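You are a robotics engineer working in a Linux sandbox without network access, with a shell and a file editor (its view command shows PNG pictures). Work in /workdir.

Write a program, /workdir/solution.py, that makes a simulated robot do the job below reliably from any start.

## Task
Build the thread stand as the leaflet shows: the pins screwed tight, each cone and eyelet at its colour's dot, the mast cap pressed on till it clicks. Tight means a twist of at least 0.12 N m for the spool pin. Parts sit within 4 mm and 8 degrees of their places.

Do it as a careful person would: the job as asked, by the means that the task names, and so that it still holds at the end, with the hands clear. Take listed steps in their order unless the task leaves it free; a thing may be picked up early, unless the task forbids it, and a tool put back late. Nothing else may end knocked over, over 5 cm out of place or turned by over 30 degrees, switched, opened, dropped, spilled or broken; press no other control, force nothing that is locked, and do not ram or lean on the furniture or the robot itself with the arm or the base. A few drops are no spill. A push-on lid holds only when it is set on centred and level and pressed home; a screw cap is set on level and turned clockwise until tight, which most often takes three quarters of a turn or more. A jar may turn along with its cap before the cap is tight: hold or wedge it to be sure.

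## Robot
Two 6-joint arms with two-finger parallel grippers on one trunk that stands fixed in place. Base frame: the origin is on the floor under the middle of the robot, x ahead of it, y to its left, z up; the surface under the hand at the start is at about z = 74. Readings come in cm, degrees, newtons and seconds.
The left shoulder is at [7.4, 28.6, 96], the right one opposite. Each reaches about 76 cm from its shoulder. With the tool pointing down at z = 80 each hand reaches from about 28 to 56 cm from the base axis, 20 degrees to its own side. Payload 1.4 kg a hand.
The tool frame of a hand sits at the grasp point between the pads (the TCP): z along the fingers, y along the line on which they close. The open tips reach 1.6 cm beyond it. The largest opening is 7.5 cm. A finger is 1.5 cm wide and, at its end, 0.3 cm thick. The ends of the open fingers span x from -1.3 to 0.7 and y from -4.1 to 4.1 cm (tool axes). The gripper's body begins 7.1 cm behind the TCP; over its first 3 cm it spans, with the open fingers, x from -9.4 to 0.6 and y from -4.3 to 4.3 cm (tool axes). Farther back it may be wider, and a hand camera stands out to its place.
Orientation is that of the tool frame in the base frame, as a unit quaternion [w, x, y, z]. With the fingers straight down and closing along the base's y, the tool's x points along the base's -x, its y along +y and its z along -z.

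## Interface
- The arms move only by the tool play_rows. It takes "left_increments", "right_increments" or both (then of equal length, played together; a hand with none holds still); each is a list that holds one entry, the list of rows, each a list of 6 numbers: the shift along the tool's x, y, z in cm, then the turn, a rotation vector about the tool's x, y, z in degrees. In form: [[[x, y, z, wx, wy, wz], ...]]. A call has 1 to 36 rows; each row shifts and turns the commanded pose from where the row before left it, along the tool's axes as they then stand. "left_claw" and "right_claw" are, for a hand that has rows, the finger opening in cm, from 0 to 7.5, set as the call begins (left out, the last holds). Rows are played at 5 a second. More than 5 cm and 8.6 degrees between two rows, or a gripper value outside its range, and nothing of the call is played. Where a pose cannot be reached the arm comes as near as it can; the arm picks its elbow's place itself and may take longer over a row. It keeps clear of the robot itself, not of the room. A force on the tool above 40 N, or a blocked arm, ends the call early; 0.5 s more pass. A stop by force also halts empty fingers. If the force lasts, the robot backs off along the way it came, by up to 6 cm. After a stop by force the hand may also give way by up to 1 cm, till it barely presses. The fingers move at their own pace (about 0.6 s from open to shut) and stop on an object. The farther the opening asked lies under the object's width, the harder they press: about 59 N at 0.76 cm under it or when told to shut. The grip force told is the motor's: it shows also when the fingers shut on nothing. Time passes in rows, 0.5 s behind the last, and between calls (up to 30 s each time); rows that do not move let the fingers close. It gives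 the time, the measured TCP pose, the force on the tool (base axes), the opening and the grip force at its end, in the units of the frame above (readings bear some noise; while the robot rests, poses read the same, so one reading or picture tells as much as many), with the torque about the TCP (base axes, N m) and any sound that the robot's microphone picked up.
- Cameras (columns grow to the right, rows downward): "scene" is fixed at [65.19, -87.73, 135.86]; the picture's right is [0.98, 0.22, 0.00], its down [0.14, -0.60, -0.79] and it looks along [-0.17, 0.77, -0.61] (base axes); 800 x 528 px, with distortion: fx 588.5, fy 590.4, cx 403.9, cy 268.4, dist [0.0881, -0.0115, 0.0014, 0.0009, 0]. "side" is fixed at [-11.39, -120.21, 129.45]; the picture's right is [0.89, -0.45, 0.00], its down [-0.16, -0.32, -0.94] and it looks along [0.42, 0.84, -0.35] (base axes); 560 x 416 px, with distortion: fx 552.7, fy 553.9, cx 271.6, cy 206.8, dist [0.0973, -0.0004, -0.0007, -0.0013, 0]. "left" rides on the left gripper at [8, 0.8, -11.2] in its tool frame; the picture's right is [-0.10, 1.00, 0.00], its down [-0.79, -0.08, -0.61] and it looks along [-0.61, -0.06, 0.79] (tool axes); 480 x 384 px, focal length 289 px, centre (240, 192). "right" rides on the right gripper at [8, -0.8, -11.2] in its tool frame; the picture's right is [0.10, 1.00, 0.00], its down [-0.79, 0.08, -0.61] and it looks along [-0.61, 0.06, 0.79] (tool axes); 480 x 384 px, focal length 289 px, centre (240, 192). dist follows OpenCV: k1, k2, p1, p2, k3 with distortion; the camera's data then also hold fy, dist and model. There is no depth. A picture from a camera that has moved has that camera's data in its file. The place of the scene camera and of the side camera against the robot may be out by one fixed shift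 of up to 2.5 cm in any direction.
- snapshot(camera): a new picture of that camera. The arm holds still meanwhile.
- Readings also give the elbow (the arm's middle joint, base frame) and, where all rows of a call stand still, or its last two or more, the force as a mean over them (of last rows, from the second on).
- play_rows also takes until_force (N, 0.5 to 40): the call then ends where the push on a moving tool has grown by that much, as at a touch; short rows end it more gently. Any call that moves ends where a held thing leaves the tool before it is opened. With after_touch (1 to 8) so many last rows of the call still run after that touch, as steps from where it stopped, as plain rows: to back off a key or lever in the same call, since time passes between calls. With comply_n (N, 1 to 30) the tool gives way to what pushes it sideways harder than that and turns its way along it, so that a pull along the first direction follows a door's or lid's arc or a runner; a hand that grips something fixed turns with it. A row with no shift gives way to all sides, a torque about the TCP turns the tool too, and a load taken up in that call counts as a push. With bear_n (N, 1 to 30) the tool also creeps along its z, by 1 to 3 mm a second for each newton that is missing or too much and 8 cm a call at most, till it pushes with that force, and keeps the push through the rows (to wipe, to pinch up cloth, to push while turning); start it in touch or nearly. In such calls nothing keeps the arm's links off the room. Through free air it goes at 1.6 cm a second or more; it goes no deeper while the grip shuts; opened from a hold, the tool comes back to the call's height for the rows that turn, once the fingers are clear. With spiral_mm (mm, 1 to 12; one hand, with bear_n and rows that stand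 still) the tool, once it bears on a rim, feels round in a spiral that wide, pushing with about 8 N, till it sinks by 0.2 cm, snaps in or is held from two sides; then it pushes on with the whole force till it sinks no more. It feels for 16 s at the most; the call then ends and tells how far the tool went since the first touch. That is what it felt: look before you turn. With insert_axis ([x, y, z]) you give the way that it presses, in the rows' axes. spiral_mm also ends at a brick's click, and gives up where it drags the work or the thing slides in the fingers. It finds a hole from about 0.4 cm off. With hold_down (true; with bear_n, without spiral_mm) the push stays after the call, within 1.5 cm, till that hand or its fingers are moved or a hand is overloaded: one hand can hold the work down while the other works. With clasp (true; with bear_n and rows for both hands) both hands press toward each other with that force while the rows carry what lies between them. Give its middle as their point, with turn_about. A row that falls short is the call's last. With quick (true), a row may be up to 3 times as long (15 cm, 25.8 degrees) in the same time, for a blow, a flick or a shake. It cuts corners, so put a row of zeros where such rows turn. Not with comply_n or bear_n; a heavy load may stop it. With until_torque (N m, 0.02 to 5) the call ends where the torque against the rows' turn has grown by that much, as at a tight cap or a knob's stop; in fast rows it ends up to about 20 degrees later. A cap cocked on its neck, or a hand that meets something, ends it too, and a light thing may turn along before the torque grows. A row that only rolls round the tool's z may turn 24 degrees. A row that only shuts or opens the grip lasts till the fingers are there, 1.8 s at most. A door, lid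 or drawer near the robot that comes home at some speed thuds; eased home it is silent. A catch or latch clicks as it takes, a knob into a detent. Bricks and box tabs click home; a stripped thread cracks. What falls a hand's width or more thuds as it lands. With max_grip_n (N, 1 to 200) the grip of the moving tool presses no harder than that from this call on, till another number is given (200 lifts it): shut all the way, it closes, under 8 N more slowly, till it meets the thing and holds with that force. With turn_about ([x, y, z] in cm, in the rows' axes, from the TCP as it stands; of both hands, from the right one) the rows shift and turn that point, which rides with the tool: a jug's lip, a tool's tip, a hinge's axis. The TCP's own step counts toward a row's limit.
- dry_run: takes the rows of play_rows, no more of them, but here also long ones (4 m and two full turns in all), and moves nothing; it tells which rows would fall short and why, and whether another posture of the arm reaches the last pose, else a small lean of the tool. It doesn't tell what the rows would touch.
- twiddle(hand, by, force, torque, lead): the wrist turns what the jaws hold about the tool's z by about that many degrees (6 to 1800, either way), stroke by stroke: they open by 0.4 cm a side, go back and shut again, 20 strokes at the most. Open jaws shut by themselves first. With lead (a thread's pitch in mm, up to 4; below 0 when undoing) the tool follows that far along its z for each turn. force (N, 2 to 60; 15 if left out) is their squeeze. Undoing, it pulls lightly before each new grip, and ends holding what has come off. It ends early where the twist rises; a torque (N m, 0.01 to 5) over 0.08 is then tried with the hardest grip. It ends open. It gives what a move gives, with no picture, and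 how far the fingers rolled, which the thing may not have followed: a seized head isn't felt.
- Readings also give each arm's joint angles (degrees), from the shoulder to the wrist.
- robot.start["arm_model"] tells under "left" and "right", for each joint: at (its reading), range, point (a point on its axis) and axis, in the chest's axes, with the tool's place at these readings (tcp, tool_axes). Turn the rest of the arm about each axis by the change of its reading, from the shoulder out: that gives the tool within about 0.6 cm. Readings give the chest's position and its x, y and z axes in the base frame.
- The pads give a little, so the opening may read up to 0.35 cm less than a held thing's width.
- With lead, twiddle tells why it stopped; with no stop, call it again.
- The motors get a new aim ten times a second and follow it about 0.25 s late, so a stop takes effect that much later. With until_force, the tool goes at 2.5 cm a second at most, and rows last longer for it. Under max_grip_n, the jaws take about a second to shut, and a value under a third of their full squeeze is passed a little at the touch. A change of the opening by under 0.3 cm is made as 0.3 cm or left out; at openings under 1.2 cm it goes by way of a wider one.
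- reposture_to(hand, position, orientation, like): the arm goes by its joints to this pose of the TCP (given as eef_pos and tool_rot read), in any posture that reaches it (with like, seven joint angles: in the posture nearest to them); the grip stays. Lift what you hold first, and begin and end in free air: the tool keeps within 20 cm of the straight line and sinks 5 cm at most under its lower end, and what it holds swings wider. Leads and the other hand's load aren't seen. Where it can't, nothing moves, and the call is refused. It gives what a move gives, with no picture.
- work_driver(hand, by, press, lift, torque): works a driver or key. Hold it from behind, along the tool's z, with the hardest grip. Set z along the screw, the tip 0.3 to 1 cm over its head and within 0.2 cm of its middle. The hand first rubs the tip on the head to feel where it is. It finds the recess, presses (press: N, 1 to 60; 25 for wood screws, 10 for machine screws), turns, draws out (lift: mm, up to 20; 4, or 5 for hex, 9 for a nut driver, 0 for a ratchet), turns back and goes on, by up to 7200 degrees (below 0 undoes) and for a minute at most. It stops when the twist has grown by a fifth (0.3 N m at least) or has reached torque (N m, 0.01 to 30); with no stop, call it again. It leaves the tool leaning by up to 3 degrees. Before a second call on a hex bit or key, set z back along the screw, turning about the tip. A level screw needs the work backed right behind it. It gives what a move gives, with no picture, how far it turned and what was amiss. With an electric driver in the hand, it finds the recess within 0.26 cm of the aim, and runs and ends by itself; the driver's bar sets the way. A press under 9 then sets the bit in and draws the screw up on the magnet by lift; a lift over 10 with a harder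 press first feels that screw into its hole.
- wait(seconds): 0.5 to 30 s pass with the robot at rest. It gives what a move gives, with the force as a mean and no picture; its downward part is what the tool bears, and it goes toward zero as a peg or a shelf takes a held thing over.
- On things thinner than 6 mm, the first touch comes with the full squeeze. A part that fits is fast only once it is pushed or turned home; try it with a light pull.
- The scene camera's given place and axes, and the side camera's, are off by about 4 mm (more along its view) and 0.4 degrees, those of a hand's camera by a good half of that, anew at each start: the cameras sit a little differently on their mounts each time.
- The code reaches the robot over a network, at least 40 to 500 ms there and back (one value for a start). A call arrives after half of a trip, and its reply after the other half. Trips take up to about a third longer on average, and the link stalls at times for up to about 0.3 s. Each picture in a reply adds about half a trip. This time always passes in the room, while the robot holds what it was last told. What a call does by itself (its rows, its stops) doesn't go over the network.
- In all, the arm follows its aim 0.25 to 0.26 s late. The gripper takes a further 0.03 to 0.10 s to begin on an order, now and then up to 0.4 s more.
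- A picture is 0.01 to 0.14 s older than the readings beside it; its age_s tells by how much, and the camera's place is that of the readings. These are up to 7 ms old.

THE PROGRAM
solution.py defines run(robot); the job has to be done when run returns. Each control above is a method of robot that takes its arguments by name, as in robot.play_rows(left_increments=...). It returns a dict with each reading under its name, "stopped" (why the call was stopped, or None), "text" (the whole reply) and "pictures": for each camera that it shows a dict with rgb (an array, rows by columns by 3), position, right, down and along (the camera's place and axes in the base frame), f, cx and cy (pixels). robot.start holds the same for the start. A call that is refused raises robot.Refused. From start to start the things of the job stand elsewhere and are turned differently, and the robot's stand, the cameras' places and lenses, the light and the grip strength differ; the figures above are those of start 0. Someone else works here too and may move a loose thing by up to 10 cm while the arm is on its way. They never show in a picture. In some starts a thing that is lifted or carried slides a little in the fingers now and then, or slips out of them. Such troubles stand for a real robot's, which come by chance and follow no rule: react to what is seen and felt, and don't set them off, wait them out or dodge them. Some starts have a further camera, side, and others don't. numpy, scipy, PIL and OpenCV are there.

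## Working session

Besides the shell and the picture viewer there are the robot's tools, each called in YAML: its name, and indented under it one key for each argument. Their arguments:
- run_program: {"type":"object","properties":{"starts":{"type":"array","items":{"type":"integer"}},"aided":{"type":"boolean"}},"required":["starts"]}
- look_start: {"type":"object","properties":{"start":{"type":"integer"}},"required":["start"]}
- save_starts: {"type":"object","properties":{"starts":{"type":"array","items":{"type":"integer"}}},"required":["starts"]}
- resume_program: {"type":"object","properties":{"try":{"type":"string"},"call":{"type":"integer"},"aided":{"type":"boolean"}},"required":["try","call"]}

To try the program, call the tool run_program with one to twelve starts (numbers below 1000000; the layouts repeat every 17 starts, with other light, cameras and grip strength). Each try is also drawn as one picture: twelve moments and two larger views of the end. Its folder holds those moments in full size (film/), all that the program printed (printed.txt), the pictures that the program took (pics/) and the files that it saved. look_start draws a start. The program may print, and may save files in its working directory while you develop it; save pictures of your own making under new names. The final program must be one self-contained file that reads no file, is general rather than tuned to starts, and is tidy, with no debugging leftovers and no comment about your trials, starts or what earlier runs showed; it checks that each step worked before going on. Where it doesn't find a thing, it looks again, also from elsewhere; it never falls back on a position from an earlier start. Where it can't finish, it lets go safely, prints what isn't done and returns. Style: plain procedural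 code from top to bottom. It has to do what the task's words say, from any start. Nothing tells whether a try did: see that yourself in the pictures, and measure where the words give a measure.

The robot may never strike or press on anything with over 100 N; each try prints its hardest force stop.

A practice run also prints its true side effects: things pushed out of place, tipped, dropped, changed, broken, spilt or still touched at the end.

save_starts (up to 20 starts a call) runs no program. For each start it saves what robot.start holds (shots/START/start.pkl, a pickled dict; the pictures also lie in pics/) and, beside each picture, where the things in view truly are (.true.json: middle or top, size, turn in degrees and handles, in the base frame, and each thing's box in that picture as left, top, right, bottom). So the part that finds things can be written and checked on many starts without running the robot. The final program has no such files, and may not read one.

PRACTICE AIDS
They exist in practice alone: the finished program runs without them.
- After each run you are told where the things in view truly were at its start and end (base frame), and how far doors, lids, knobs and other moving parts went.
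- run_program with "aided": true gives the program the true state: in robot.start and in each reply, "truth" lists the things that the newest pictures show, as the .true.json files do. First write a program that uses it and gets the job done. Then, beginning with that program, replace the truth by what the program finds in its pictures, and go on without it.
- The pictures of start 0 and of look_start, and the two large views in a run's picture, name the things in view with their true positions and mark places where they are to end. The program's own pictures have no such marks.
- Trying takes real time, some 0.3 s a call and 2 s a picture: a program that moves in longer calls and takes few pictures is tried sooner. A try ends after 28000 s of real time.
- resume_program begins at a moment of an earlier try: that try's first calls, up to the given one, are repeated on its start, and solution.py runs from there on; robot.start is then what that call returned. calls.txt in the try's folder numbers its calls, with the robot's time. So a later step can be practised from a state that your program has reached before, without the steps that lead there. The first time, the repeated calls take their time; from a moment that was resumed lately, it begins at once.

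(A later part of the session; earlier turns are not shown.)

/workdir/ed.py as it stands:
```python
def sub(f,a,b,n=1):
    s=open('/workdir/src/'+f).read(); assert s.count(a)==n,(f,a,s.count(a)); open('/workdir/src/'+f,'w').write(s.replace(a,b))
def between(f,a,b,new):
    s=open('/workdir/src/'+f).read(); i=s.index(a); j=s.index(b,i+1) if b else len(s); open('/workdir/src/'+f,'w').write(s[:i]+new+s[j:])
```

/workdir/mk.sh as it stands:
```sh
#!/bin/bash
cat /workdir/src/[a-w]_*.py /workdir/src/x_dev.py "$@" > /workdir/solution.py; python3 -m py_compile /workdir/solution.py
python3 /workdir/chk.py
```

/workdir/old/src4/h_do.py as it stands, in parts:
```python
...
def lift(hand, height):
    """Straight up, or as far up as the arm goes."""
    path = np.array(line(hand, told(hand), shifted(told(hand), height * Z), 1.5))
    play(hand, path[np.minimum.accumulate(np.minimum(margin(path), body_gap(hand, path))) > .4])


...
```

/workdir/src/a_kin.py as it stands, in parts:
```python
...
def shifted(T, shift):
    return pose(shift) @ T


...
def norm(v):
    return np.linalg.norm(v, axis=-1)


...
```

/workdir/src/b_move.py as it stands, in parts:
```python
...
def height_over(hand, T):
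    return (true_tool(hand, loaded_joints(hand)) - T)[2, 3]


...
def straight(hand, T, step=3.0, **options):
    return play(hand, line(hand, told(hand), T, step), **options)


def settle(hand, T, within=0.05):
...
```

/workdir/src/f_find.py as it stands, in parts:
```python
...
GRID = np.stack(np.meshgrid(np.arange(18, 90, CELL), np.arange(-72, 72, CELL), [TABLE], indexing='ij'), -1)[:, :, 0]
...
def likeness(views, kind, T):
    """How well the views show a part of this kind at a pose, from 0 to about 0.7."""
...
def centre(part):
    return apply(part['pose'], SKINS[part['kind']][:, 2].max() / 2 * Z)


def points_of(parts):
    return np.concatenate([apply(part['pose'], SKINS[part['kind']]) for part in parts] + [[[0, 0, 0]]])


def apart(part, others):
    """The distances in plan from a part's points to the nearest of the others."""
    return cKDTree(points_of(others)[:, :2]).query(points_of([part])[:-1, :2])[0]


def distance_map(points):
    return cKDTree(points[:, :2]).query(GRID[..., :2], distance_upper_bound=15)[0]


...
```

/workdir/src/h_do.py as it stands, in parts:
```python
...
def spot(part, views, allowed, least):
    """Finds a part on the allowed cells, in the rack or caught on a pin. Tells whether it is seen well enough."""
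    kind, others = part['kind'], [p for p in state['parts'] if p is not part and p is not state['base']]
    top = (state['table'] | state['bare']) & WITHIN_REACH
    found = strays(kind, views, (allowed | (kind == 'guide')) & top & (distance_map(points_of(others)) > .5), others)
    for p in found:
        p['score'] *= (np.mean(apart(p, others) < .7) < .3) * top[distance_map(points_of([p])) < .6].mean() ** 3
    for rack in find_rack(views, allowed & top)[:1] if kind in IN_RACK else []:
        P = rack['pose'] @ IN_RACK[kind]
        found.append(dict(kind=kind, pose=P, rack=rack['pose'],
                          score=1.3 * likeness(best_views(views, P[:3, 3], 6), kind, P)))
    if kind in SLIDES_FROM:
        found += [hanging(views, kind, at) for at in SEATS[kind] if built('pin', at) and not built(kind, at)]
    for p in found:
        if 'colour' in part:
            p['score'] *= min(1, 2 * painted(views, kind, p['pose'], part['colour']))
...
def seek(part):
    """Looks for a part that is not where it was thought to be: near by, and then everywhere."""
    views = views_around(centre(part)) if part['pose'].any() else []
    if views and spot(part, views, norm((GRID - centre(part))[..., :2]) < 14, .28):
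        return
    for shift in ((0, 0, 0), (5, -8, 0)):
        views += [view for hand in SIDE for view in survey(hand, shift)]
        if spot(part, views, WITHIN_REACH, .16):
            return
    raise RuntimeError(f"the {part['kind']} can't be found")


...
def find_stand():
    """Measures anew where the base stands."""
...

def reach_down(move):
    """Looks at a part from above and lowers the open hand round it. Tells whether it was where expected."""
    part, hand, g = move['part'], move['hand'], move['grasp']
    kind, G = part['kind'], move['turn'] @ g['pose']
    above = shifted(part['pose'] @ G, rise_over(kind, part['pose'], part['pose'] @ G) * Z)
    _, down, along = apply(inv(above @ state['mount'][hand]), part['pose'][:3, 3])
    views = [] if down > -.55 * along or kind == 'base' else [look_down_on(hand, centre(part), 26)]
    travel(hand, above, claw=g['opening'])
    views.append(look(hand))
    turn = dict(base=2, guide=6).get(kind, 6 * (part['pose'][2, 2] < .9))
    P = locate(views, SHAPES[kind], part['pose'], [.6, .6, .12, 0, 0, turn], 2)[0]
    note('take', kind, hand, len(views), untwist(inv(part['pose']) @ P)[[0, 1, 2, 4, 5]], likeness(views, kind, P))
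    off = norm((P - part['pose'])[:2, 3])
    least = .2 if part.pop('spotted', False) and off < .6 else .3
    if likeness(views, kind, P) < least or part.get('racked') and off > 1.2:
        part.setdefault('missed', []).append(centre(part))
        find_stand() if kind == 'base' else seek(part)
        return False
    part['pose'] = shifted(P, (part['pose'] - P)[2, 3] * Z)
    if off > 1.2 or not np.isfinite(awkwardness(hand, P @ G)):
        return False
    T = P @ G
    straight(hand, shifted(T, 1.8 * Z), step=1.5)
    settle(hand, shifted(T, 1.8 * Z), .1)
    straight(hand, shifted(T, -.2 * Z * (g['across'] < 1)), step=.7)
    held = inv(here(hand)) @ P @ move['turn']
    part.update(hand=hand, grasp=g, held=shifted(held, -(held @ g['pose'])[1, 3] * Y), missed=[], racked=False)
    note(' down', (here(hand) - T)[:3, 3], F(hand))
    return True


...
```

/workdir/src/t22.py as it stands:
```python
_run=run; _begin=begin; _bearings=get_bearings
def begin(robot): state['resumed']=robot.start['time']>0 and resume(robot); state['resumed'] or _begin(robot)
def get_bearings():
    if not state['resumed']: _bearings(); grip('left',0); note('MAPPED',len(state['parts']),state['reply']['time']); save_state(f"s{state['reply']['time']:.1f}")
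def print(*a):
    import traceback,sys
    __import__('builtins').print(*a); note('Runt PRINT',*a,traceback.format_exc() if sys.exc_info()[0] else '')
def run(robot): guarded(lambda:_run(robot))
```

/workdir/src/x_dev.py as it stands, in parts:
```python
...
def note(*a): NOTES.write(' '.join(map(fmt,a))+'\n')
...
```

```bash
cd /workdir && cat src/f_find.py
```

```text
# ---------------------------------------------------------------- finding things

PAINTS = dict(yellow=(46, 8, .5), green=(120, 30, .2), red=(3, 11, .4), blue=(221, 20, .3),
              orange=(25, 7, .58))
# Places along, across and over a lying pin's axis: on its rod, tip and nut, then beside, ahead of and behind it.
STEEL_PROBES = [(np.linspace(2, 6.5, 8), [0], .15), ([7, 7.4, 7.8], [0], .1), ([.2, .7, 1.2], [-.5, 0, .5], .95),
                ([3.5, 5, 6.5, 7.8], [-.9, .9], 0), ([8.7, 9.1, 9.6], [0], 0), ([-.6, -1.1], [-.5, 0, .5], 1)]
CELL = .5
GRID = np.stack(np.meshgrid(np.arange(18, 90, CELL), np.arange(-72, 72, CELL), [TABLE], indexing='ij'), -1)[:, :, 0]
WITHIN_REACH = np.minimum(*(radius(hand, GRID) for hand in SIDE)) < 77


def paint(rgb, name):
    """How much each pixel looks like a colour, from 0 to 1."""
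    hue, vivid, light = cv2.split(cv2.cvtColor(rgb, cv2.COLOR_RGB2HSV))
    if name == 'white':
        return np.clip((.32 - vivid) / .12, 0, 1) * np.clip((light - 70) / 40, 0, 1)
    if name == 'dark':
        return np.clip((125 - light) / 35, 0, 1) * np.clip((.45 - vivid) / .15, 0, 1)
    middle, spread, least = PAINTS[name]
    return np.exp(-.5 * (wrap(hue - middle) / spread) ** 2) * np.clip((vivid - least) / .15, 0, 1)


def sample(view, image, points):
    """An image's values at a table of places, 0 outside the picture."""
    uv = pixel(view, apply(inv(view['eye']), points)).astype(np.float32)
    return cv2.remap(np.asarray(image, np.float32), uv, None, cv2.INTER_LINEAR)


def in_sight(view, points):
    return sample(view, ~view['mask'], points)


def paint_at(view, name, points):
    return paint(sample(view, cv2.blur(view['rgb'], (2, 2)), points), name) * in_sight(view, points)


def best_row(maps, slack):
    """The score and the pose of the best row of yellow, green, red and blue spots in maps of the table."""
    size = 2 * int(slack / CELL) + 1
    maps = [cv2.blur(cv2.dilate(m, np.ones((size, size))), (3, 3)) for m in maps]
    best = 0, np.eye(4)
    for yaw in range(0, 360, 3):
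        steps = np.round(np.outer(STUDS[:, 0], rot(Z, yaw)[:2, 0]) / CELL).astype(int)
        score = sum(np.roll(m, -step, (0, 1)) for m, step in zip(maps, steps))
        if score.max() > best[0]:
            best = score.max(), upright(*GRID.reshape(-1, 3)[score.argmax(), :2], yaw)
    return best


def find_base(views):
    """A rough pose of the base from its dots, in pictures of an arm that is not yet calibrated."""
    found = []
    for view in views:
        on_plate = np.clip(4 * cv2.blur(paint(smoothed(view), 'dark') * ~view['mask'], (25, 25)) - 1, 0, 1)
        spots = GRID + 1.6 * Z
        score, row = best_row([paint_at(view, c, spots) * sample(view, on_plate, spots) for c in COLOURS], 1)
        found.append((score, view, row @ pose(5 * Y)))
    for _, view, base in sorted(found, key=lambda f: -f[0])[:6]:
        sighting = measure_base(view, base, 3)
        if sighting[1] > .65:
            return base, (view, sighting)


def best_views(views, p, count):
    """The nearest views that show a place."""
    around = [p + [[0, 0, 0], [3, 0, 0], [-3, 0, 0], [0, 3, 0], [0, -3, 0]]]
    rated = [(in_sight(v, around).mean() / norm(v['eye'][:3, 3] - p), i) for i, v in enumerate(views)]
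    return [views[i] for worth, i in sorted(rated, reverse=True)[:count] if worth > .008]


def greyness(view):
    """How much less warm than its surroundings each pixel is. Steel shows so on the table; shadows don't."""
    if 'grey' not in view:
        light = smoothed(view, 1.1) + 8
        warmth = np.log(light[..., 0] / light[..., 2])
        around = (cv2.medianBlur(np.clip(128 + 120 * warmth, 0, 255).astype(np.uint8), 91) - 127.5) / 120
        view['grey'] = np.float32(np.clip((around - warmth - .02) / .12, 0, 1) * ~view['mask'])
    return view['grey']


def on_steel(view, T, shifts):
    """For shifts of a lying pin's pose, how far rod and nut are grey and the table round them is not."""
    grey, seen = [], []
    for along, across, up in STEEL_PROBES:
        places = shifts[:, None] + [apply(T, z * Z) + y * np.cross(T[:3, 2], Z) + up * Z for z in along for y in across]
        grey.append(sample(view, greyness(view), places).mean(1))
        seen.append(in_sight(view, places).mean(1))
    rod, tip, nut, beside, ahead, behind = grey
    shaft = np.maximum(.55 * rod + .45 * tip - .7 * beside - .55 * ahead, 0)
    return np.sqrt(shaft * np.maximum(nut - .7 * behind, 0)), np.sqrt(seen[0] * seen[2])


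def on_edges(view, shape, T, shifts):
    """For shifts of a pose, how much of the outline lies on edges and how much is in sight.

    Each is told for the whole outline and for its rims, which a mere straight edge doesn't match.
    """
    points, tangents, _ = contour(shape, apply(inv(T), view['eye'][:3, 3]), .35)
    C = inv(view['eye']) @ T
    a, b = (pixel(view, apply(C, points + .01 * tangents)) - pixel(view, apply(C, points))).T
    across = np.c_[b * b - a * a, -2 * a * b] / (a * a + b * b + 1e-12)[:, None]
    weights = np.c_[np.ones(len(points)), (abs(tangents[:, 2]) < .5) + 1e-6]
    weights /= weights.sum(0)
    places = apply(T, points) + shifts[:, None]
    hits = (sample(view, edge_directions(view), places) * across).sum(2)
    measures = np.array([hits, in_sight(view, places)]) @ weights
    if shape is PIN and T[2, 2] < .5 and T[2, 3] < TABLE + 2:
        measures = measures * [.4, 0] + np.array(on_steel(view, T, shifts))[..., None] * [.6, 1]
    return measures


def rating(measures):
    hits, seen = np.sum(measures, 0)
    whole, rims = np.maximum(hits / (seen + .12 * len(measures)), 0).T
    return np.sqrt(whole * (.75 * rims + .25 * whole))


def scan(views, shape, rests, allowed, level=0.0):
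    """The poses on the allowed cells at which a shape's outline lies best on edges, the best first."""
    found = []
    cells = np.argwhere(allowed)
    patches = (cells - cells.min(0, initial=999)) // 24
    for patch in np.unique(patches, axis=0):
        places = GRID[tuple(cells[(patches == patch).all(1)].T)] + level * Z
        middle = places.mean(0)
        seeing = best_views(views, middle, 4)
        for rest in rests if seeing else []:
            score = rating([on_edges(v, shape, shifted(rest, middle), places - middle) for v in seeing])
            for _ in range(3):
                found.append((score.max(), shifted(rest, places[score.argmax()])))
                score = score * (norm(places - places[score.argmax()]) > 3)
    return [T for _, T in sorted(found, key=lambda f: -f[0])]


def locate(views, shape, guess, spread, search=0.0, reaches=(6, 4, 2.5, 1.5)):
    """A part's pose and match; spread is how far it may lie from the guess along and about the base's axes.

    With search, level shifts of up to that length and turns about the vertical are tried first.
    """
    def moved(T, x):
        return pose(T[:3, 3]) @ twist(x) @ pose(-T[:3, 3]) @ T

    if search:
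        steps = np.linspace(-search, search, 29)
        shifts = np.array([(x, y, 0) for x in steps for y in steps if np.hypot(x, y) <= search])
        turned = [moved(guess, np.r_[np.zeros(5), a]) for a in np.linspace(-2, 2, 9 if spread[5] else 1) * spread[5]]
        scores = np.array([rating([on_edges(v, shape, T, shifts) for v in views]) for T in turned])
        turn, shift = np.unravel_index(np.argmax(scores * (1 - .15 * (norm(shifts) / search) ** 2)), scores.shape)
        guess = shifted(turned[turn], shifts[shift])
    x, match, _ = fit([(v, shape, lambda x, C=inv(v['eye']): C @ moved(guess, x)) for v in views],
                      np.maximum(spread, 1e-3), 0, reaches)
    return moved(guess, x), match


def painted(views, kind, T, name):
    """How much of a part has a colour."""
    inside = [apply(T, SKINS[kind] * [.6, .6, .9])]
    return (sum(paint_at(v, name, inside).mean() for v in views)
            / (sum(in_sight(v, inside).mean() for v in views) + .01))


def likeness(views, kind, T):
    """How well the views show a part of this kind at a pose, from 0 to about 0.7."""
    shifts = (GRID[:5, :5].reshape(-1, 3) - GRID[2, 2]) * .3
    measures = [on_edges(v, SHAPES[kind], T, shifts) for v in views]
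    measures = sorted((m[:, m[0].sum(1).argmax()] for m in measures), key=lambda m: -m[0].sum())
    score = rating(measures[:max(2, len(views) - 2)])
    if kind in LOOKS:
        score *= min(1, .4 + max(painted(views, kind, T, name) for name in LOOKS[kind]))
    return score


def right_way_round(views, T):
    """How well the views agree that a cap at this pose has its dark hole at the one end and none at the other."""
    ring = rot(Z, np.array(ROUND))[:, :, 0]
    agreement = 1
    for view in views:
        eye = apply(inv(T), view['eye'][:3, 3]) - .9 * Z
        if abs(eye[2]) > .45 * norm(eye):
            circles = [apply(T, r * ring + 1.8 * (eye[2] > 0) * Z) for r in (.1, .58)]
            middle, round_it = sample(view, view['rgb'][..., 0], circles)
            hole = np.clip((.92 - middle.mean() / (np.median(round_it) + 1)) / .15, 0, 1)
            agreement *= 1 - .3 * abs(hole - (eye[2] < 0))
    return agreement


def resting(kind, tilt, yaw):
    """A part's pose on a surface through the origin, with its middle above the origin."""
    R = rot(Z, yaw) @ rot(X, tilt)
    corners = np.concatenate([np.r_[s['lo'], s['hi']] for s in SHAPES[kind]])
    T = pose(R=R) @ pose(-corners[:, 2].max() / 2 * Z)
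    return shifted(T, -apply(T, corners)[:, 2].min() * Z)


def rests_of(kind, ways):
    """The poses in which a part may rest, for the likeliest so many ways of lying."""
    return [resting(kind, tilt, yaw) for tilt in TILTS[kind][:ways]
            for yaw in (ROUND if tilt % 180 or SPINS[kind] != ROUND else [0])]


def centre(part):
    return apply(part['pose'], SKINS[part['kind']][:, 2].max() / 2 * Z)


def points_of(parts):
    return np.concatenate([apply(part['pose'], SKINS[part['kind']]) for part in parts] + [[[0, 0, 0]]])


def apart(part, others):
    """The distances in plan from a part's points to the nearest of the others."""
    return cKDTree(points_of(others)[:, :2]).query(points_of([part])[:-1, :2])[0]


def distance_map(points):
    return cKDTree(points[:, :2]).query(GRID[..., :2], distance_upper_bound=15)[0]


def calmest(views, images):
    """For each cell of the table, the lower quartile of what the views' images tell of it."""
    spots = GRID + .7 * Z
    values = np.sort([np.where((in_sight(view, spots) > .99) & (norm(spots - view['eye'][:3, 3]) < 62),
                               sample(view, image, spots), 9) for view, image in zip(views, images)], 0)
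    return np.take_along_axis(values, (values < 9).sum(0, keepdims=True) // 4, 0)[0]


def hues(view):
    """How warm and how pink each pixel is, in whatever light."""
    return np.log(smoothed(view, 1.4) + 8) @ np.float32([[1, 1], [0, -2], [-1, 1]])


def table_coloured(views, base):
    """The cells that have the colour of the table round the base."""
    ring = GRID[abs(distance_map(points_of([base])) - 4) < 2][None]
    usual = {hand: np.median(np.concatenate([sample(view, hues(view), ring)[in_sight(view, ring) > .99]
                                             for view in views if view['hand'] == hand]), 0) for hand in SIDE}
    return calmest(views, (((hues(view) - usual[view['hand']]) / [-.2, .16]).max(2) for view in views)) < 1


def bare_table(views, seed):
    """The cells of the table on which nothing lies: they show no edges and join up with many of the seed's cells."""
    edges = (cv2.dilate(np.maximum(norm(edge_directions(view)), view['mask']), np.ones((3, 3))) for view in views)
    count, regions = cv2.connectedComponents((calmest(views, edges) < .2).astype(np.uint8), connectivity=4)
    return (np.bincount(regions[seed], minlength=count) > 600)[regions] & (regions > 0)


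def candidates(views, kind, rests, allowed, count, level=0.0):
    """Parts of a kind that the views may show, the likeliest first, each with its score."""
    found = []
    for T in scan(views, SHAPES[kind], rests, allowed, level):
        part = dict(kind=kind, pose=T)
        if len(found) < count and all(norm(centre(part) - centre(p)) > 1.5
                                      or abs(p['pose'] - T)[:3, :3].max() > .6 for p in found):
            found.append(part)
    for part in found:
        seeing = best_views(views, centre(part), 6)
        if seeing:
            part['pose'] = locate(seeing[:4], SHAPES[kind], part['pose'], [.5, .5, 0, 0, 0, 8], reaches=(5, 4, 3, 2))[0]
        part['score'] = likeness(seeing, kind, part['pose']) if seeing else 0
    return sorted(found, key=lambda part: -part['score'])


def find_guide(views, allowed):
    spots = GRID + .6 * Z
    seen = sum(in_sight(v, spots) for v in views)
    _, row = best_row([sum(paint_at(v, c, spots) for v in views) * allowed / (seen + .3) for c in COLOURS], .5)
    seeing = best_views(views, row[:3, 3], 6)
    T = locate(seeing, GUIDE, row @ pose(1.04 * Y), [1, 1, 0, 0, 0, 3], search=1.5)[0]
    return [dict(kind='guide', pose=T, score=likeness(seeing, 'guide', T))] if seeing else []


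def find_rack(views, allowed):
    """The rack with the mast's two pieces in it, sought round each dark upright thing."""
    found = []
    for part in candidates(views, 'extension', [upright(0, 0, a, .78) for a in (0, 60, 120)], allowed, 4)[:2]:
        rests = [upright(0, 0, a, 0) @ pose(-3.2 * X) for a in ROUND]
        found += candidates(views, 'full_rack', rests, norm(GRID - part['pose'][:3, 3]) < 1.8, 3)
    return sorted(found, key=lambda part: -part['score'])


def spanned(cells):
    outline = cv2.convexHull(np.argwhere(cells)[:, ::-1].astype(np.int32))
    return cv2.fillConvexPoly(np.zeros(cells.shape, np.uint8), outline, 1) > 0


def standing_free(part, others, bare):
    """How surely a small part lies on the table with bare top round it, from 0 to 1."""
    away, top = distance_map(points_of([part])), spanned(bare)
    ring = (abs(away - 2.5) < .7) & top & (distance_map(points_of(others)) > 2)
    covered = (top & ~bare)[away < .6].sum() / ((away < .6).sum() + 1)
    far = min(radius(hand, centre(part)) for hand in SIDE) > 60
    return min(1, 1.25 * bare[ring].sum() / (ring.sum() + 10)) * covered * (.7 if far else 1)


def find_parts(views, base, bare):
    """The loose parts that the views show, each kind in the number that the leaflet names at most."""
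    on_table = cv2.blur(bare.astype(np.float32), (29, 29))
    parts = [base]
    for kind, count in dict(guide=1, cone=4, holder=4, cap=1, full_rack=1, pin=4).items():
        allowed = (distance_map(points_of(parts)) > .9) & (on_table > (0 if kind == 'cone' else .08)) & WITHIN_REACH
        if kind == 'guide':
            found = find_guide(views, allowed)
        elif kind == 'full_rack':
            found = find_rack(views, allowed)
        elif kind == 'pin':
            _, blobs, sizes, _ = cv2.connectedComponentsWithStats(
                (allowed & spanned(bare) & ~bare & (on_table > .4)).astype(np.uint8))
            found = [part for k in np.flatnonzero(sizes[:, 4] > 15)[1:]
                     for part in candidates(views, kind, rests_of(kind, 2), blobs == k, min(5 + sizes[k, 4] // 20, 14))]
            for part in found:
                part['score'] *= standing_free(part, parts, bare)
            found.sort(key=lambda part: -part['score'])
        else:
            found = candidates(views, kind, rests_of(kind, 1), allowed, 10)
        for part in found:
            if count and part['score'] > .17 and np.mean(apart(part, parts) < .7) < .15:
                parts.append(part)
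                count -= 1
    return parts
```

```bash
cd /workdir && cp -r src old/src11 && python3 - <<'E'
from ed import *
sub('h_do.py','''def reach_down(move):''','''def look_again(part):
    """Looks for a part that is not where the hand came for it."""
    part.setdefault('missed', []).append(centre(part))
    find_stand() if part['kind'] == 'base' else seek(part)


def reach_down(move):''')
sub('h_do.py','''    least = .2 if part.pop('spotted', False) and off < .6 else .3
    if likeness(views, kind, P) < least or part.get('racked') and off > 1.2:
        part.setdefault('missed', []).append(centre(part))
        find_stand() if kind == 'base' else seek(part)
        return False
''','''    faint = part.pop('spotted', False) and off < .6 and (kind == 'pin' or part.get('missed'))
    if likeness(views, kind, P) < (.2 if faint else .3) or part.get('racked') and off > 1.2:
        look_again(part)
        return False
''')
sub('h_do.py','''    straight(hand, shifted(T, 1.8 * Z), step=1.5)
    settle(hand, shifted(T, 1.8 * Z), .1)
    straight(hand, shifted(T, -.2 * Z * (g['across'] < 1)), step=.7)
''','''    if straight(hand, shifted(T, 1.8 * Z), step=1.5, until_force=20):
        settle(hand, shifted(T, 1.8 * Z), .1)
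        straight(hand, shifted(T, -.2 * Z * (g['across'] < 1)), step=.7)
    if height_over(hand, T) > 1:
        note('BLOCKED on the way down', height_over(hand, T))
        lift(hand, 6)
        look_again(part)
        return False
''')
sub('h_do.py','''        p['score'] *= (np.mean(apart(p, others) < .7) < .3) * top[distance_map(points_of([p])) < .6].mean() ** 3
''','''        on_top = top[distance_map(points_of([p])) < .6].mean()
        p['score'] *= (np.mean(apart(p, others) < .7) < .3) * on_top ** (1 if kind in ('cone', 'holder') else 3)
''')
sub('h_do.py',"norm((GRID - centre(part))[..., :2]) < 14, .28)","norm((GRID - centre(part))[..., :2]) < 18, .28)")
E
./mk.sh src/t22.py && python3 smoke.py 046_start76 40 2>&1 | tail -5; cat q30.py | head -50
```

```text
undefined: {}
unused: []
   [37 reach_down t=51]
take pin left 1 [ 0.76 -0.01 -0.12  5.96 -0.73] 0.01
spot pin [([32.6, 12.5, 74.8], -0.1, 0.7), ([32.3, 12.9, 74.8], -0.1, 0.31), ([19.1, 11.6, 74.8], -0.1, 0.07)]
move 17.49 False [33. 13. 75.] [44. -4. 74.] 66

from q24 import *
import time
def groups(run):
    L=load(run); G=[];cur=[]
    for i,e in enumerate(L):
        if e['tag']=='watch' and e['parts']: cur.append(i)
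        else:
            if len(cur)>1: G.append(cur)
            cur=[]
    if len(cur)>1: G.append(cur)
    return L,G
def set_state(run,e):
    f=sorted(glob.glob(f'runs/{run}*/s*.pkl'),key=lambda f:float(f.split('/s')[-1][:-4]))
    st=pickle.load(open(f[0] if f else glob.glob(f"runs/*_start{run.split('start')[1]}/s*.pkl")[0],'rb'))
    state.update(st); setup(e); state['parts']=[dict(p) for p in e['parts']]; state['base']=state['parts'][0]; state['lays']={}
def lost(e):
    """parts whose believed place is off, with truth"""
    out=[]
    for kind in NAME:
        P=[p for p in state['parts'] if p['kind']==kind]; T=[t for t in e['truth'] if t['name']==NAME[kind]]
        if not P or not T or kind=='base': continue
        D=np.array([[norm((centre(p)-t['centre'])*[1,1,.5]) for t in T] for p in P])
        for i,j in zip(*linear_sum_assignment(np.minimum(D,8))):
            if D[i,j]>.9 and 'seat' not in P[i]: out.append((P[i],T[j]))
    return out
def test(run,idx,L):
    e=L[idx[0]]; set_state(run,e); V=[view_of(L[i],True) for i in idx]
    for part,t in lost(e):
        N=[]; dev.note=lambda *a:N.append(a); part.pop('missed',0); t0=time.time()
        spot(part,V,norm((GRID-centre(part))[...,:2])<14)
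        print(run,idx,part['kind'],t['centre'],t['tilt'],'OK ' if norm(centre(part)-t['centre'])<1 else 'BAD',N[-1][2],f'{time.time()-t0:.0f}s')
if __name__=='__main__':
  for d in sorted(glob.glob('runs/%s_*'%sys.argv[1])):
    run=os.path.basename(d); L,G=groups(run)
    for g in G:
        for k in range(0,min(len(g),6)-1,2): test(run,g[k:k+2],L)
```

run_program:
  starts: [118,119,120,121,122,123,124,125]

```text
start 118: the program ran to its end; ended at 1841 s after 935 calls; force stops 0; side effects: none; picture: runs/053_start118/film.png
truly, at the start (base frame, cm): thread stand base middle [45.5, -16.2, 76.2], turned -106.0 degrees; cone holder middle [48.7, 20.3, 76.2], turned 12.0 degrees; thread cone middle [66.2, -56.2, 79.5], turned 21.0 degrees; cone holder middle [62.3, 3.5, 76.2], turned 123.0 degrees; thread cone middle [49.3, -49.6, 79.5], turned -11.0 degrees; cone holder middle [49.8, 8.5, 76.2], turned 8.0 degrees; thread cone middle [61.3, -34.9, 79.5], turned -92.0 degrees; cone holder middle [40.4, 34.7, 76.2], turned 117.0 degrees; thread cone middle [42.2, -40.4, 79.5], turned 112.0 degrees; mast tube middle [33.6, -48.9, 81.0], turned -92.0 degrees; mast extension middle [33.5, -55.2, 81.1], turned -92.0 degrees; thread guide middle [25.9, -25.8, 74.7], turned -93.0 degrees; spool pin middle [28.5, -1.3, 74.7], turned 68.0 degrees; spool pin middle [31.7, 8.5, 74.7], turned -41.0 degrees; spool pin middle [39.1, 14.9, 74.7], turned 53.0 degrees; spool pin middle [28.5, 17.9, 74.7], turned -23.0 degrees
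truly, at the end (base frame, cm): thread stand base middle [45.4, -16.2, 76.2], turned -106.0 degrees; cone holder middle [47.9, -4.4, 79.2], turned -18.0 degrees; thread cone middle [47.9, -4.5, 82.8], turned 51.0 degrees; cone holder middle [41.3, -27.5, 79.2], turned 63.0 degrees; thread cone middle [45.7, -12.0, 82.8], turned 83.0 degrees; cone holder middle [45.7, -12.1, 79.2], turned -17.0 degrees; thread cone middle [43.5, -19.9, 82.8], turned 17.0 degrees; cone holder middle [43.5, -19.9, 79.2], turned 158.0 degrees; thread cone middle [41.3, -27.5, 82.8], turned 126.0 degrees; mast tube middle [49.6, -17.4, 81.8], turned 74.0 degrees; mast extension middle [49.6, -17.4, 92.0], turned 74.0 degrees; thread guide middle [49.2, -17.2, 96.8], turned -106.0 degrees; spool pin middle [45.7, -12.1, 79.6], turned 115.0 degrees; spool pin middle [47.9, -4.4, 79.6], turned -130.0 degrees; spool pin middle [41.3, -27.5, 79.6], turned 95.0 degrees; spool pin middle [43.5, -19.8, 79.6], turned 110.0 degrees
The thread stand is built.

start 119: the program ran to its end; ended at 1904 s after 1074 calls; force stops 0; side effects: none; picture: runs/053_start119/film.png
truly, at the start (base frame, cm): thread stand base middle [58.2, -10.9, 76.2], turned 71.0 degrees; cone holder middle [37.8, 31.8, 76.2], turned -94.0 degrees; thread cone middle [60.1, -53.2, 79.5], turned 54.0 degrees; cone holder middle [32.2, 10.8, 76.2], turned -100.0 degrees; thread cone middle [46.3, -50.6, 79.5], turned 136.0 degrees; cone holder middle [48.8, 24.2, 76.2], turned 138.0 degrees; thread cone middle [61.6, -34.1, 79.5], turned -16.0 degrees; cone holder middle [35.9, 0.9, 76.2], turned -5.0 degrees; thread cone middle [57.5, -42.8, 79.5], turned -113.0 degrees; mast tube middle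 [35.7, -39.7, 81.0], turned -91.0 degrees; mast extension middle [35.6, -46.1, 81.1], turned -91.0 degrees; thread guide middle [35.0, -18.6, 74.7], turned -98.0 degrees; spool pin middle [42.5, -7.6, 74.7], turned 118.0 degrees; spool pin middle [41.0, 14.3, 74.7], turned 31.0 degrees; spool pin middle [52.2, 12.7, 74.7], turned 92.0 degrees; spool pin middle [35.7, 22.8, 74.7], turned -118.0 degrees
truly, at the end (base frame, cm): thread stand base middle [52.4, -12.3, 76.2], turned 77.0 degrees; cone holder middle [54.0, -8.5, 79.2], turned -136.0 degrees; thread cone middle [50.7, -24.2, 82.8], turned 87.0 degrees; cone holder middle [52.3, -16.4, 79.2], turned -143.0 degrees; thread cone middle [52.4, -16.4, 82.8], turned 154.0 degrees; cone holder middle [55.8, -0.8, 79.2], turned 112.0 degrees; thread cone middle [54.1, -8.6, 82.8], turned 16.0 degrees; cone holder middle [50.6, -24.2, 79.2], turned -50.0 degrees; thread cone middle [55.8, -0.8, 82.8], turned -49.0 degrees; mast tube middle [48.1, -11.4, 81.9], turned 77.0 degrees; mast extension middle [48.1, -11.3, 92.0], turned 76.0 degrees; thread guide middle [48.5, -11.4, 96.8], turned 78.0 degrees; spool pin middle [55.8, -0.8, 79.6], turned 96.0 degrees; spool pin middle [50.6, -24.2, 79.6], turned 131.0 degrees; spool pin middle [54.0, -8.6, 79.6], turned 143.0 degrees; spool pin middle [52.3, -16.4, 79.6], turned 105.0 degrees
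Held up: there is no room to work
The thread stand is built.

start 120: the program ran to its end; ended at 2192 s after 1150 calls; force stops 0; side effects: none; picture: runs/053_start120/film.png
truly, at the start (base frame, cm): thread stand base middle [58.3, -14.3, 76.2], turned 103.0 degrees; cone holder middle [50.9, 23.1, 76.2], turned 5.0 degrees; thread cone middle [57.3, -62.2, 79.5], turned 98.0 degrees; cone holder middle [32.5, -0.3, 76.2], turned 16.0 degrees; thread cone middle [41.9, -55.0, 79.5], turned -34.0 degrees; cone holder middle [43.1, 18.2, 76.2], turned 3.0 degrees; thread cone middle [58.8, -38.1, 79.5], turned -119.0 degrees; cone holder middle [71.9, 12.1, 76.2], turned 89.0 degrees; thread cone middle [49.4, -43.6, 79.5], turned -57.0 degrees; mast tube middle [39.1, -36.1, 81.0], turned -106.0 degrees; mast extension middle [37.4, -42.3, 81.1], turned -106.0 degrees; thread guide middle [39.4, -15.5, 74.7], turned -90.0 degrees; spool pin middle [41.1, 4.2, 74.7], turned -113.0 degrees; spool pin middle [36.4, 9.5, 74.7], turned -52.0 degrees; spool pin middle [31.9, 15.4, 74.7], turned -20.0 degrees; spool pin middle [37.0, 29.3, 74.7], turned 168.0 degrees
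truly, at the end (base frame, cm): thread stand base middle [57.5, -14.4, 76.2], turned 104.0 degrees; cone holder middle [57.2, -10.3, 79.2], turned -19.0 degrees; thread cone middle [61.2, -25.9, 82.8], turned 129.0 degrees; cone holder middle [61.2, -25.8, 79.2], turned -29.0 degrees; thread cone middle [59.3, -18.1, 82.8], turned 10.0 degrees; cone holder middle [59.3, -18.0, 79.2], turned -44.0 degrees; thread cone middle [57.2, -10.3, 82.8], turned -90.0 degrees; cone holder middle [55.2, -2.5, 79.2], turned 76.0 degrees; thread cone middle [55.2, -2.4, 82.8], turned -44.0 degrees; mast tube middle [53.2, -15.5, 81.8], turned -76.0 degrees; mast extension middle [53.2, -15.5, 92.0], turned -76.0 degrees; thread guide middle [53.6, -15.4, 96.8], turned 105.0 degrees; spool pin middle [57.2, -10.3, 79.6], turned 160.0 degrees; spool pin middle [55.3, -2.5, 79.6], turned -102.0 degrees; spool pin middle [59.2, -18.1, 79.6], turned 136.0 degrees; spool pin middle [61.2, -25.8, 79.6], turned 39.0 degrees
The thread stand is built.

start 121: the program ran to its end; ended at 1856 s after 1060 calls; force stops 0; side effects: none; picture: runs/053_start121/film.png
truly, at the start (base frame, cm): thread stand base middle [54.5, -8.5, 76.2], turned -81.0 degrees; cone holder middle [37.6, 20.9, 76.2], turned -60.0 degrees; thread cone middle [56.2, -45.7, 79.5], turned -140.0 degrees; cone holder middle [49.5, 21.2, 76.2], turned 3.0 degrees; thread cone middle [38.7, -42.9, 79.5], turned -98.0 degrees; cone holder middle [29.8, 39.0, 76.2], turned -5.0 degrees; thread cone middle [70.0, -34.8, 79.5], turned -19.0 degrees; cone holder middle [61.3, 23.7, 76.2], turned -102.0 degrees; thread cone middle [51.9, -31.7, 79.5], turned -40.0 degrees; mast tube middle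 [28.2, -38.6, 81.0], turned -73.0 degrees; mast extension middle [30.1, -44.7, 81.1], turned -73.0 degrees; thread guide middle [35.3, -8.7, 74.7], turned 87.0 degrees; spool pin middle [29.0, 10.4, 74.7], turned -53.0 degrees; spool pin middle [27.6, 20.8, 74.7], turned -168.0 degrees; spool pin middle [31.3, 32.2, 74.7], turned -175.0 degrees; spool pin middle [47.5, 43.0, 74.7], turned -74.0 degrees
truly, at the end (base frame, cm): thread stand base middle [54.4, -8.6, 76.2], turned -81.0 degrees; cone holder middle [53.0, -4.8, 79.2], turned -95.0 degrees; thread cone middle [51.7, 3.2, 82.8], turned -71.0 degrees; cone holder middle [51.7, 3.1, 79.2], turned -18.0 degrees; thread cone middle [53.0, -4.7, 82.8], turned -72.0 degrees; cone holder middle [55.6, -20.6, 79.2], turned -117.0 degrees; thread cone middle [54.3, -12.7, 82.8], turned 7.0 degrees; cone holder middle [54.3, -12.7, 79.2], turned -154.0 degrees; thread cone middle [55.6, -20.6, 82.8], turned -31.0 degrees; mast tube middle [58.7, -7.9, 81.8], turned -80.0 degrees; mast extension middle [58.7, -7.9, 92.0], turned -79.0 degrees; thread guide middle [58.3, -7.9, 96.8], turned -81.0 degrees; spool pin middle [52.9, -4.8, 79.6], turned 135.0 degrees; spool pin middle [55.6, -20.6, 79.6], turned 102.0 degrees; spool pin middle [54.2, -12.7, 79.6], turned 109.0 degrees; spool pin middle [51.6, 3.1, 79.6], turned 175.0 degrees
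The thread stand is built.

start 122: the program ran to its end; ended at 2411 s after 1511 calls; force stops 0; side effects: none; picture: runs/053_start122/film.png
truly, at the start (base frame, cm): thread stand base middle [65.5, -3.3, 76.2], turned -81.0 degrees; cone holder middle [36.9, 10.2, 76.2], turned -92.0 degrees; thread cone middle [70.6, -26.2, 79.5], turned -93.0 degrees; cone holder middle [49.4, 42.5, 76.2], turned -157.0 degrees; thread cone middle [61.5, -44.4, 79.5], turned 35.0 degrees; cone holder middle [63.6, 22.2, 76.2], turned -20.0 degrees; thread cone middle [62.0, -27.0, 79.5], turned -86.0 degrees; cone holder middle [67.9, 41.0, 76.2], turned -46.0 degrees; thread cone middle [50.5, -17.3, 79.5], turned 61.0 degrees; mast tube middle [38.5, -24.7, 81.0], turned -80.0 degrees; mast extension middle [39.6, -31.0, 81.1], turned -80.0 degrees; thread guide middle [42.6, -1.0, 74.7], turned -90.0 degrees; spool pin middle [48.7, 11.8, 74.7], turned 137.0 degrees; spool pin middle [47.1, 20.1, 74.7], turned 37.0 degrees; spool pin middle [40.1, 21.3, 74.7], turned -77.0 degrees; spool pin middle [44.0, 33.1, 74.7], turned -45.0 degrees
truly, at the end (base frame, cm): thread stand base middle [58.4, -7.5, 76.2], turned -83.0 degrees; cone holder middle [57.1, -3.6, 79.2], turned -114.0 degrees; thread cone middle [56.2, 4.4, 82.8], turned -55.0 degrees; cone holder middle [56.3, 4.4, 79.2], turned 162.0 degrees; thread cone middle [57.1, -3.5, 82.8], turned 72.0 degrees; cone holder middle [59.0, -19.5, 79.2], turned -77.0 degrees; thread cone middle [58.2, -11.6, 82.8], turned -66.0 degrees; cone holder middle [58.1, -11.6, 79.2], turned -71.0 degrees; thread cone middle [59.1, -19.6, 82.8], turned 35.0 degrees; mast tube middle [62.8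, -7.0, 81.9], turned -83.0 degrees; mast extension middle [62.8, -7.0, 92.0], turned -83.0 degrees; thread guide middle [53.0, -35.7, 74.7], turned -164.0 degrees; spool pin middle [57.2, -3.6, 79.6], turned -126.0 degrees; spool pin middle [59.0, -19.5, 79.6], turned 169.0 degrees; spool pin middle [58.1, -11.5, 79.6], turned -55.0 degrees; spool pin middle [56.3, 4.3, 79.6], turned 129.0 degrees
Held up: there is no room to work
Held up: there is no room to work
Held up: there is no room to work
Not done: 1 x guide, 1 x cap

start 123: the program ran to its end; ended at 2252 s after 1216 calls; force stops 0; side effects: none; picture: runs/053_start123/film.png
truly, at the start (base frame, cm): thread stand base middle [52.1, 2.8, 76.2], turned -84.0 degrees; cone holder middle [53.5, 37.4, 76.2], turned 85.0 degrees; thread cone middle [65.6, -32.5, 79.5], turned 102.0 degrees; cone holder middle [37.8, 38.9, 76.2], turned -44.0 degrees; thread cone middle [44.5, -43.8, 79.5], turned -108.0 degrees; cone holder middle [57.2, 48.5, 76.2], turned -159.0 degrees; thread cone middle [61.5, -22.2, 79.5], turned -80.0 degrees; cone holder middle [63.3, 29.8, 76.2], turned 43.0 degrees; thread cone middle [52.6, -26.1, 79.5], turned 151.0 degrees; mast tube middle [35.9, -31.4, 81.0], turned -90.0 degrees; mast extension middle [35.8, -37.8, 81.1], turned -90.0 degrees; thread guide middle [37.3, -13.6, 74.7], turned 86.0 degrees; spool pin middle [37.6, 19.1, 74.7], turned -91.0 degrees; spool pin middle [28.7, 22.0, 74.7], turned -131.0 degrees; spool pin middle [44.1, 29.3, 74.7], turned 31.0 degrees; spool pin middle [46.1, 43.6, 74.7], turned -97.0 degrees
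truly, at the end (base frame, cm): thread stand base middle [47.7, -0.1, 76.2], turned -85.0 degrees; cone holder middle [46.5, 3.8, 79.2], turned 48.0 degrees; thread cone middle [42.9, 11.5, 85.0], turned 75.0 degrees; cone holder middle [45.9, 11.7, 79.2], turned -113.0 degrees; thread cone middle [46.5, 3.8, 82.8], turned -61.0 degrees; cone holder middle [47.2, -4.2, 79.2], turned 144.0 degrees; thread cone middle [47.2, -4.2, 82.8], turned -65.0 degrees; cone holder middle [48.0, -12.2, 79.2], turned -12.0 degrees; thread cone middle [47.9, -12.2, 82.8], turned 172.0 degrees; mast tube middle [52.1, 0.3, 81.9], turned -85.0 degrees; mast extension middle [52.0, 0.3, 92.0], turned -85.0 degrees; thread guide middle [57.1, -40.8, 74.7], turned -30.0 degrees; spool pin middle [47.3, -4.2, 79.6], turned 120.0 degrees; spool pin middle [45.9, 11.7, 79.6], turned 157.0 degrees; spool pin middle [48.0, -12.2, 79.6], turned 116.0 degrees; spool pin middle [46.6, 3.8, 79.6], turned 151.0 degrees
Held up: the cone can't be found
Held up: the cone can't be found
Held up: the cone can't be found
Not done: 1 x cone, 1 x guide, 1 x cap

start 124: the program ran to its end; ended at 1864 s after 1040 calls; force stops 0; side effects: none; picture: runs/053_start124/film.png
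truly, at the start (base frame, cm): thread stand base middle [56.0, -3.0, 76.2], turned -87.0 degrees; cone holder middle [42.8, 34.5, 76.2], turned -78.0 degrees; thread cone middle [73.6, -44.8, 79.5], turned 18.0 degrees; cone holder middle [53.2, 25.4, 76.2], turned 106.0 degrees; thread cone middle [60.1, -38.3, 79.5], turned 73.0 degrees; cone holder middle [69.4, 6.7, 76.2], turned -133.0 degrees; thread cone middle [61.0, -27.9, 79.5], turned 44.0 degrees; cone holder middle [67.5, 42.2, 76.2], turned -126.0 degrees; thread cone middle [48.0, -29.1, 79.5], turned 53.0 degrees; mast tube middle [37.6, -30.5, 81.0], turned -94.0 degrees; mast extension middle [37.2, -36.9, 81.1], turned -94.0 degrees; thread guide middle [39.8, -4.0, 74.7], turned -67.0 degrees; spool pin middle [40.6, 14.8, 74.7], turned 119.0 degrees; spool pin middle [44.1, 26.2, 78.0], turned -53.0 degrees; spool pin middle [38.3, 24.2, 74.7], turned 35.0 degrees; spool pin middle [51.2, 43.7, 74.7], turned 138.0 degrees
truly, at the end (base frame, cm): thread stand base middle [50.9, -5.6, 76.2], turned -86.0 degrees; cone holder middle [49.3, 6.4, 79.2], turned -100.0 degrees; thread cone middle [49.3, 6.4, 82.8], turned 50.0 degrees; cone holder middle [49.9, -1.6, 79.2], turned 65.0 degrees; thread cone middle [49.9, -1.6, 82.8], turned 119.0 degrees; cone holder middle [50.9, -17.7, 79.2], turned -128.0 degrees; thread cone middle [50.5, -9.7, 82.8], turned 66.0 degrees; cone holder middle [50.4, -9.7, 79.2], turned 177.0 degrees; thread cone middle [51.0, -17.7, 82.8], turned 88.0 degrees; mast tube middle [55.3, -5.3, 81.8], turned -86.0 degrees; mast extension middle [55.3, -5.3, 92.0], turned -87.0 degrees; thread guide middle [54.9, -5.3, 96.8], turned -86.0 degrees; spool pin middle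 [49.9, -1.7, 79.6], turned -157.0 degrees; spool pin middle [49.4, 6.3, 79.6], turned -63.0 degrees; spool pin middle [50.9, -17.6, 79.6], turned 118.0 degrees; spool pin middle [50.4, -9.7, 79.6], turned 150.0 degrees
The thread stand is built.

start 125: the program ran to its end; ended at 2432 s after 1263 calls; force stops 0; side effects: none; picture: runs/053_start125/film.png
truly, at the start (base frame, cm): thread stand base middle [59.7, -6.9, 76.2], turned -91.0 degrees; cone holder middle [78.5, 24.8, 76.2], turned 115.0 degrees; thread cone middle [59.1, -29.2, 79.5], turned -6.0 degrees; cone holder middle [45.0, 6.8, 76.2], turned 82.0 degrees; thread cone middle [53.3, -47.2, 79.5], turned -7.0 degrees; cone holder middle [55.9, 37.8, 76.2], turned -115.0 degrees; thread cone middle [69.5, -32.5, 79.5], turned -94.0 degrees; cone holder middle [43.7, 44.1, 76.2], turned -53.0 degrees; thread cone middle [51.5, -30.0, 79.5], turned -175.0 degrees; mast tube middle [42.2, -32.5, 81.0], turned -80.0 degrees; mast extension middle [43.3, -38.8, 81.1], turned -80.0 degrees; thread guide middle [40.1, -11.7, 74.7], turned -75.0 degrees; spool pin middle [55.3, 18.2, 74.7], turned -6.0 degrees; spool pin middle [48.1, 25.1, 74.7], turned -90.0 degrees; spool pin middle [38.5, 20.5, 74.7], turned -19.0 degrees; spool pin middle [36.0, 29.9, 74.7], turned -87.0 degrees
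truly, at the end (base frame, cm): thread stand base middle [52.8, -8.1, 76.2], turned -93.0 degrees; cone holder middle [51.4, -20.1, 79.2], turned 50.0 degrees; thread cone middle [52.7, 3.7, 82.8], turned 19.0 degrees; cone holder middle [51.9, -12.1, 79.2], turned 85.0 degrees; thread cone middle [52.4, -4.1, 82.8], turned 38.0 degrees; cone holder middle [52.3, -4.1, 79.2], turned -165.0 degrees; thread cone middle [51.9, -12.0, 82.8], turned -82.0 degrees; cone holder middle [52.7, 3.8, 79.2], turned -101.0 degrees; thread cone middle [51.4, -20.2, 82.8], turned -162.0 degrees; mast tube middle [57.2, -8.4, 81.8], turned -93.0 degrees; mast extension middle [57.2, -8.4, 92.0], turned -94.0 degrees; thread guide middle [56.8, -8.3, 96.8], turned -93.0 degrees; spool pin middle [51.8, -12.1, 79.6], turned 110.0 degrees; spool pin middle [52.7, 3.9, 79.6], turned 172.0 degrees; spool pin middle [51.4, -20.1, 79.6], turned 176.0 degrees; spool pin middle [52.2, -4.1, 79.6], turned -142.0 degrees
The thread stand is built.
```

```bash
cd /workdir; cat sv.sh fv.sh; grep -n "DONE\|MISSING\|^pull\|Runt\|aside\|DROPPED" runs/053_start123/notes.txt | cut -c1-130 | sed -n 12,50p
```

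```text
#!/bin/bash
# summary view: only the unusual lines. sv.sh RUN_startN
cat /workdir/runs/$1*/notes.txt | sed -E 's/ +/ /g; s/\[ /[/g; s/ \]/]/g; s/([ [-])0\./\1./g; s/np.float64//g; s/array//g' | awk '/^ felt/{n=length($0); print substr($0,1,32) " ... " substr($0,n-95); next} {print}' | grep -E "${G:-^(DONE|MAPPED|INJECT|spot|stand|aside|pull|DROP|stroke|Trace|Runt| !!| felt| pull)}" | cut -c1-${W:-150}
#!/bin/bash
# fv.sh RUN_startN range : compact notes
grep -v "^  File\|^    [a-z~^_]\|Traceback\|^ *[~^]\|^  in \|^  press" /workdir/runs/$1*/notes.txt | sed -E 's/np.float64//g; s/array//g; s/ +/ /g; s/\[ /[/g; s/ \]/]/g; s/([ [(-])0\./\1./g; s/ M=\[[^]]*\]?//' | awk '/^ felt/{n=length($0); print substr($0,1,40) " ... " substr($0,n-85); next} /^ \[[0-9]+ /{split($0,w," "); printf "%s ", w[1] "]"; next} {print}' | cut -c1-${W:-150} | sed -n "${2:-1,40}p"
161:DONE holder t=1348.7 real=1621 None
174:DONE cone t=1392.2 real=1663 None
190:DONE cone t=1444.1 real=1715 None
203:DONE cone t=1495.0 real=1762 None
216:DONE cone t=1548.5 real=1822 None
229:DONE tube t=1589.8 real=1883 None
243:DONE extension t=1631.2 real=1949 None
253:MISSING cone yellow
271:Runt PRINT Held up: the cone can't be found Traceback (most recent call last):
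293:    raise RuntimeError(f"the {part['kind']} can't be found")
294:RuntimeError: the cone can't be found
311:Runt PRINT Held up: the cone can't be found Traceback (most recent call last):
333:    raise RuntimeError(f"the {part['kind']} can't be found")
334:RuntimeError: the cone can't be found
351:Runt PRINT Held up: the cone can't be found Traceback (most recent call last):
373:    raise RuntimeError(f"the {part['kind']} can't be found")
374:RuntimeError: the cone can't be found
376:Runt PRINT Not done: 1 x cone, 1 x guide, 1 x cap 
```

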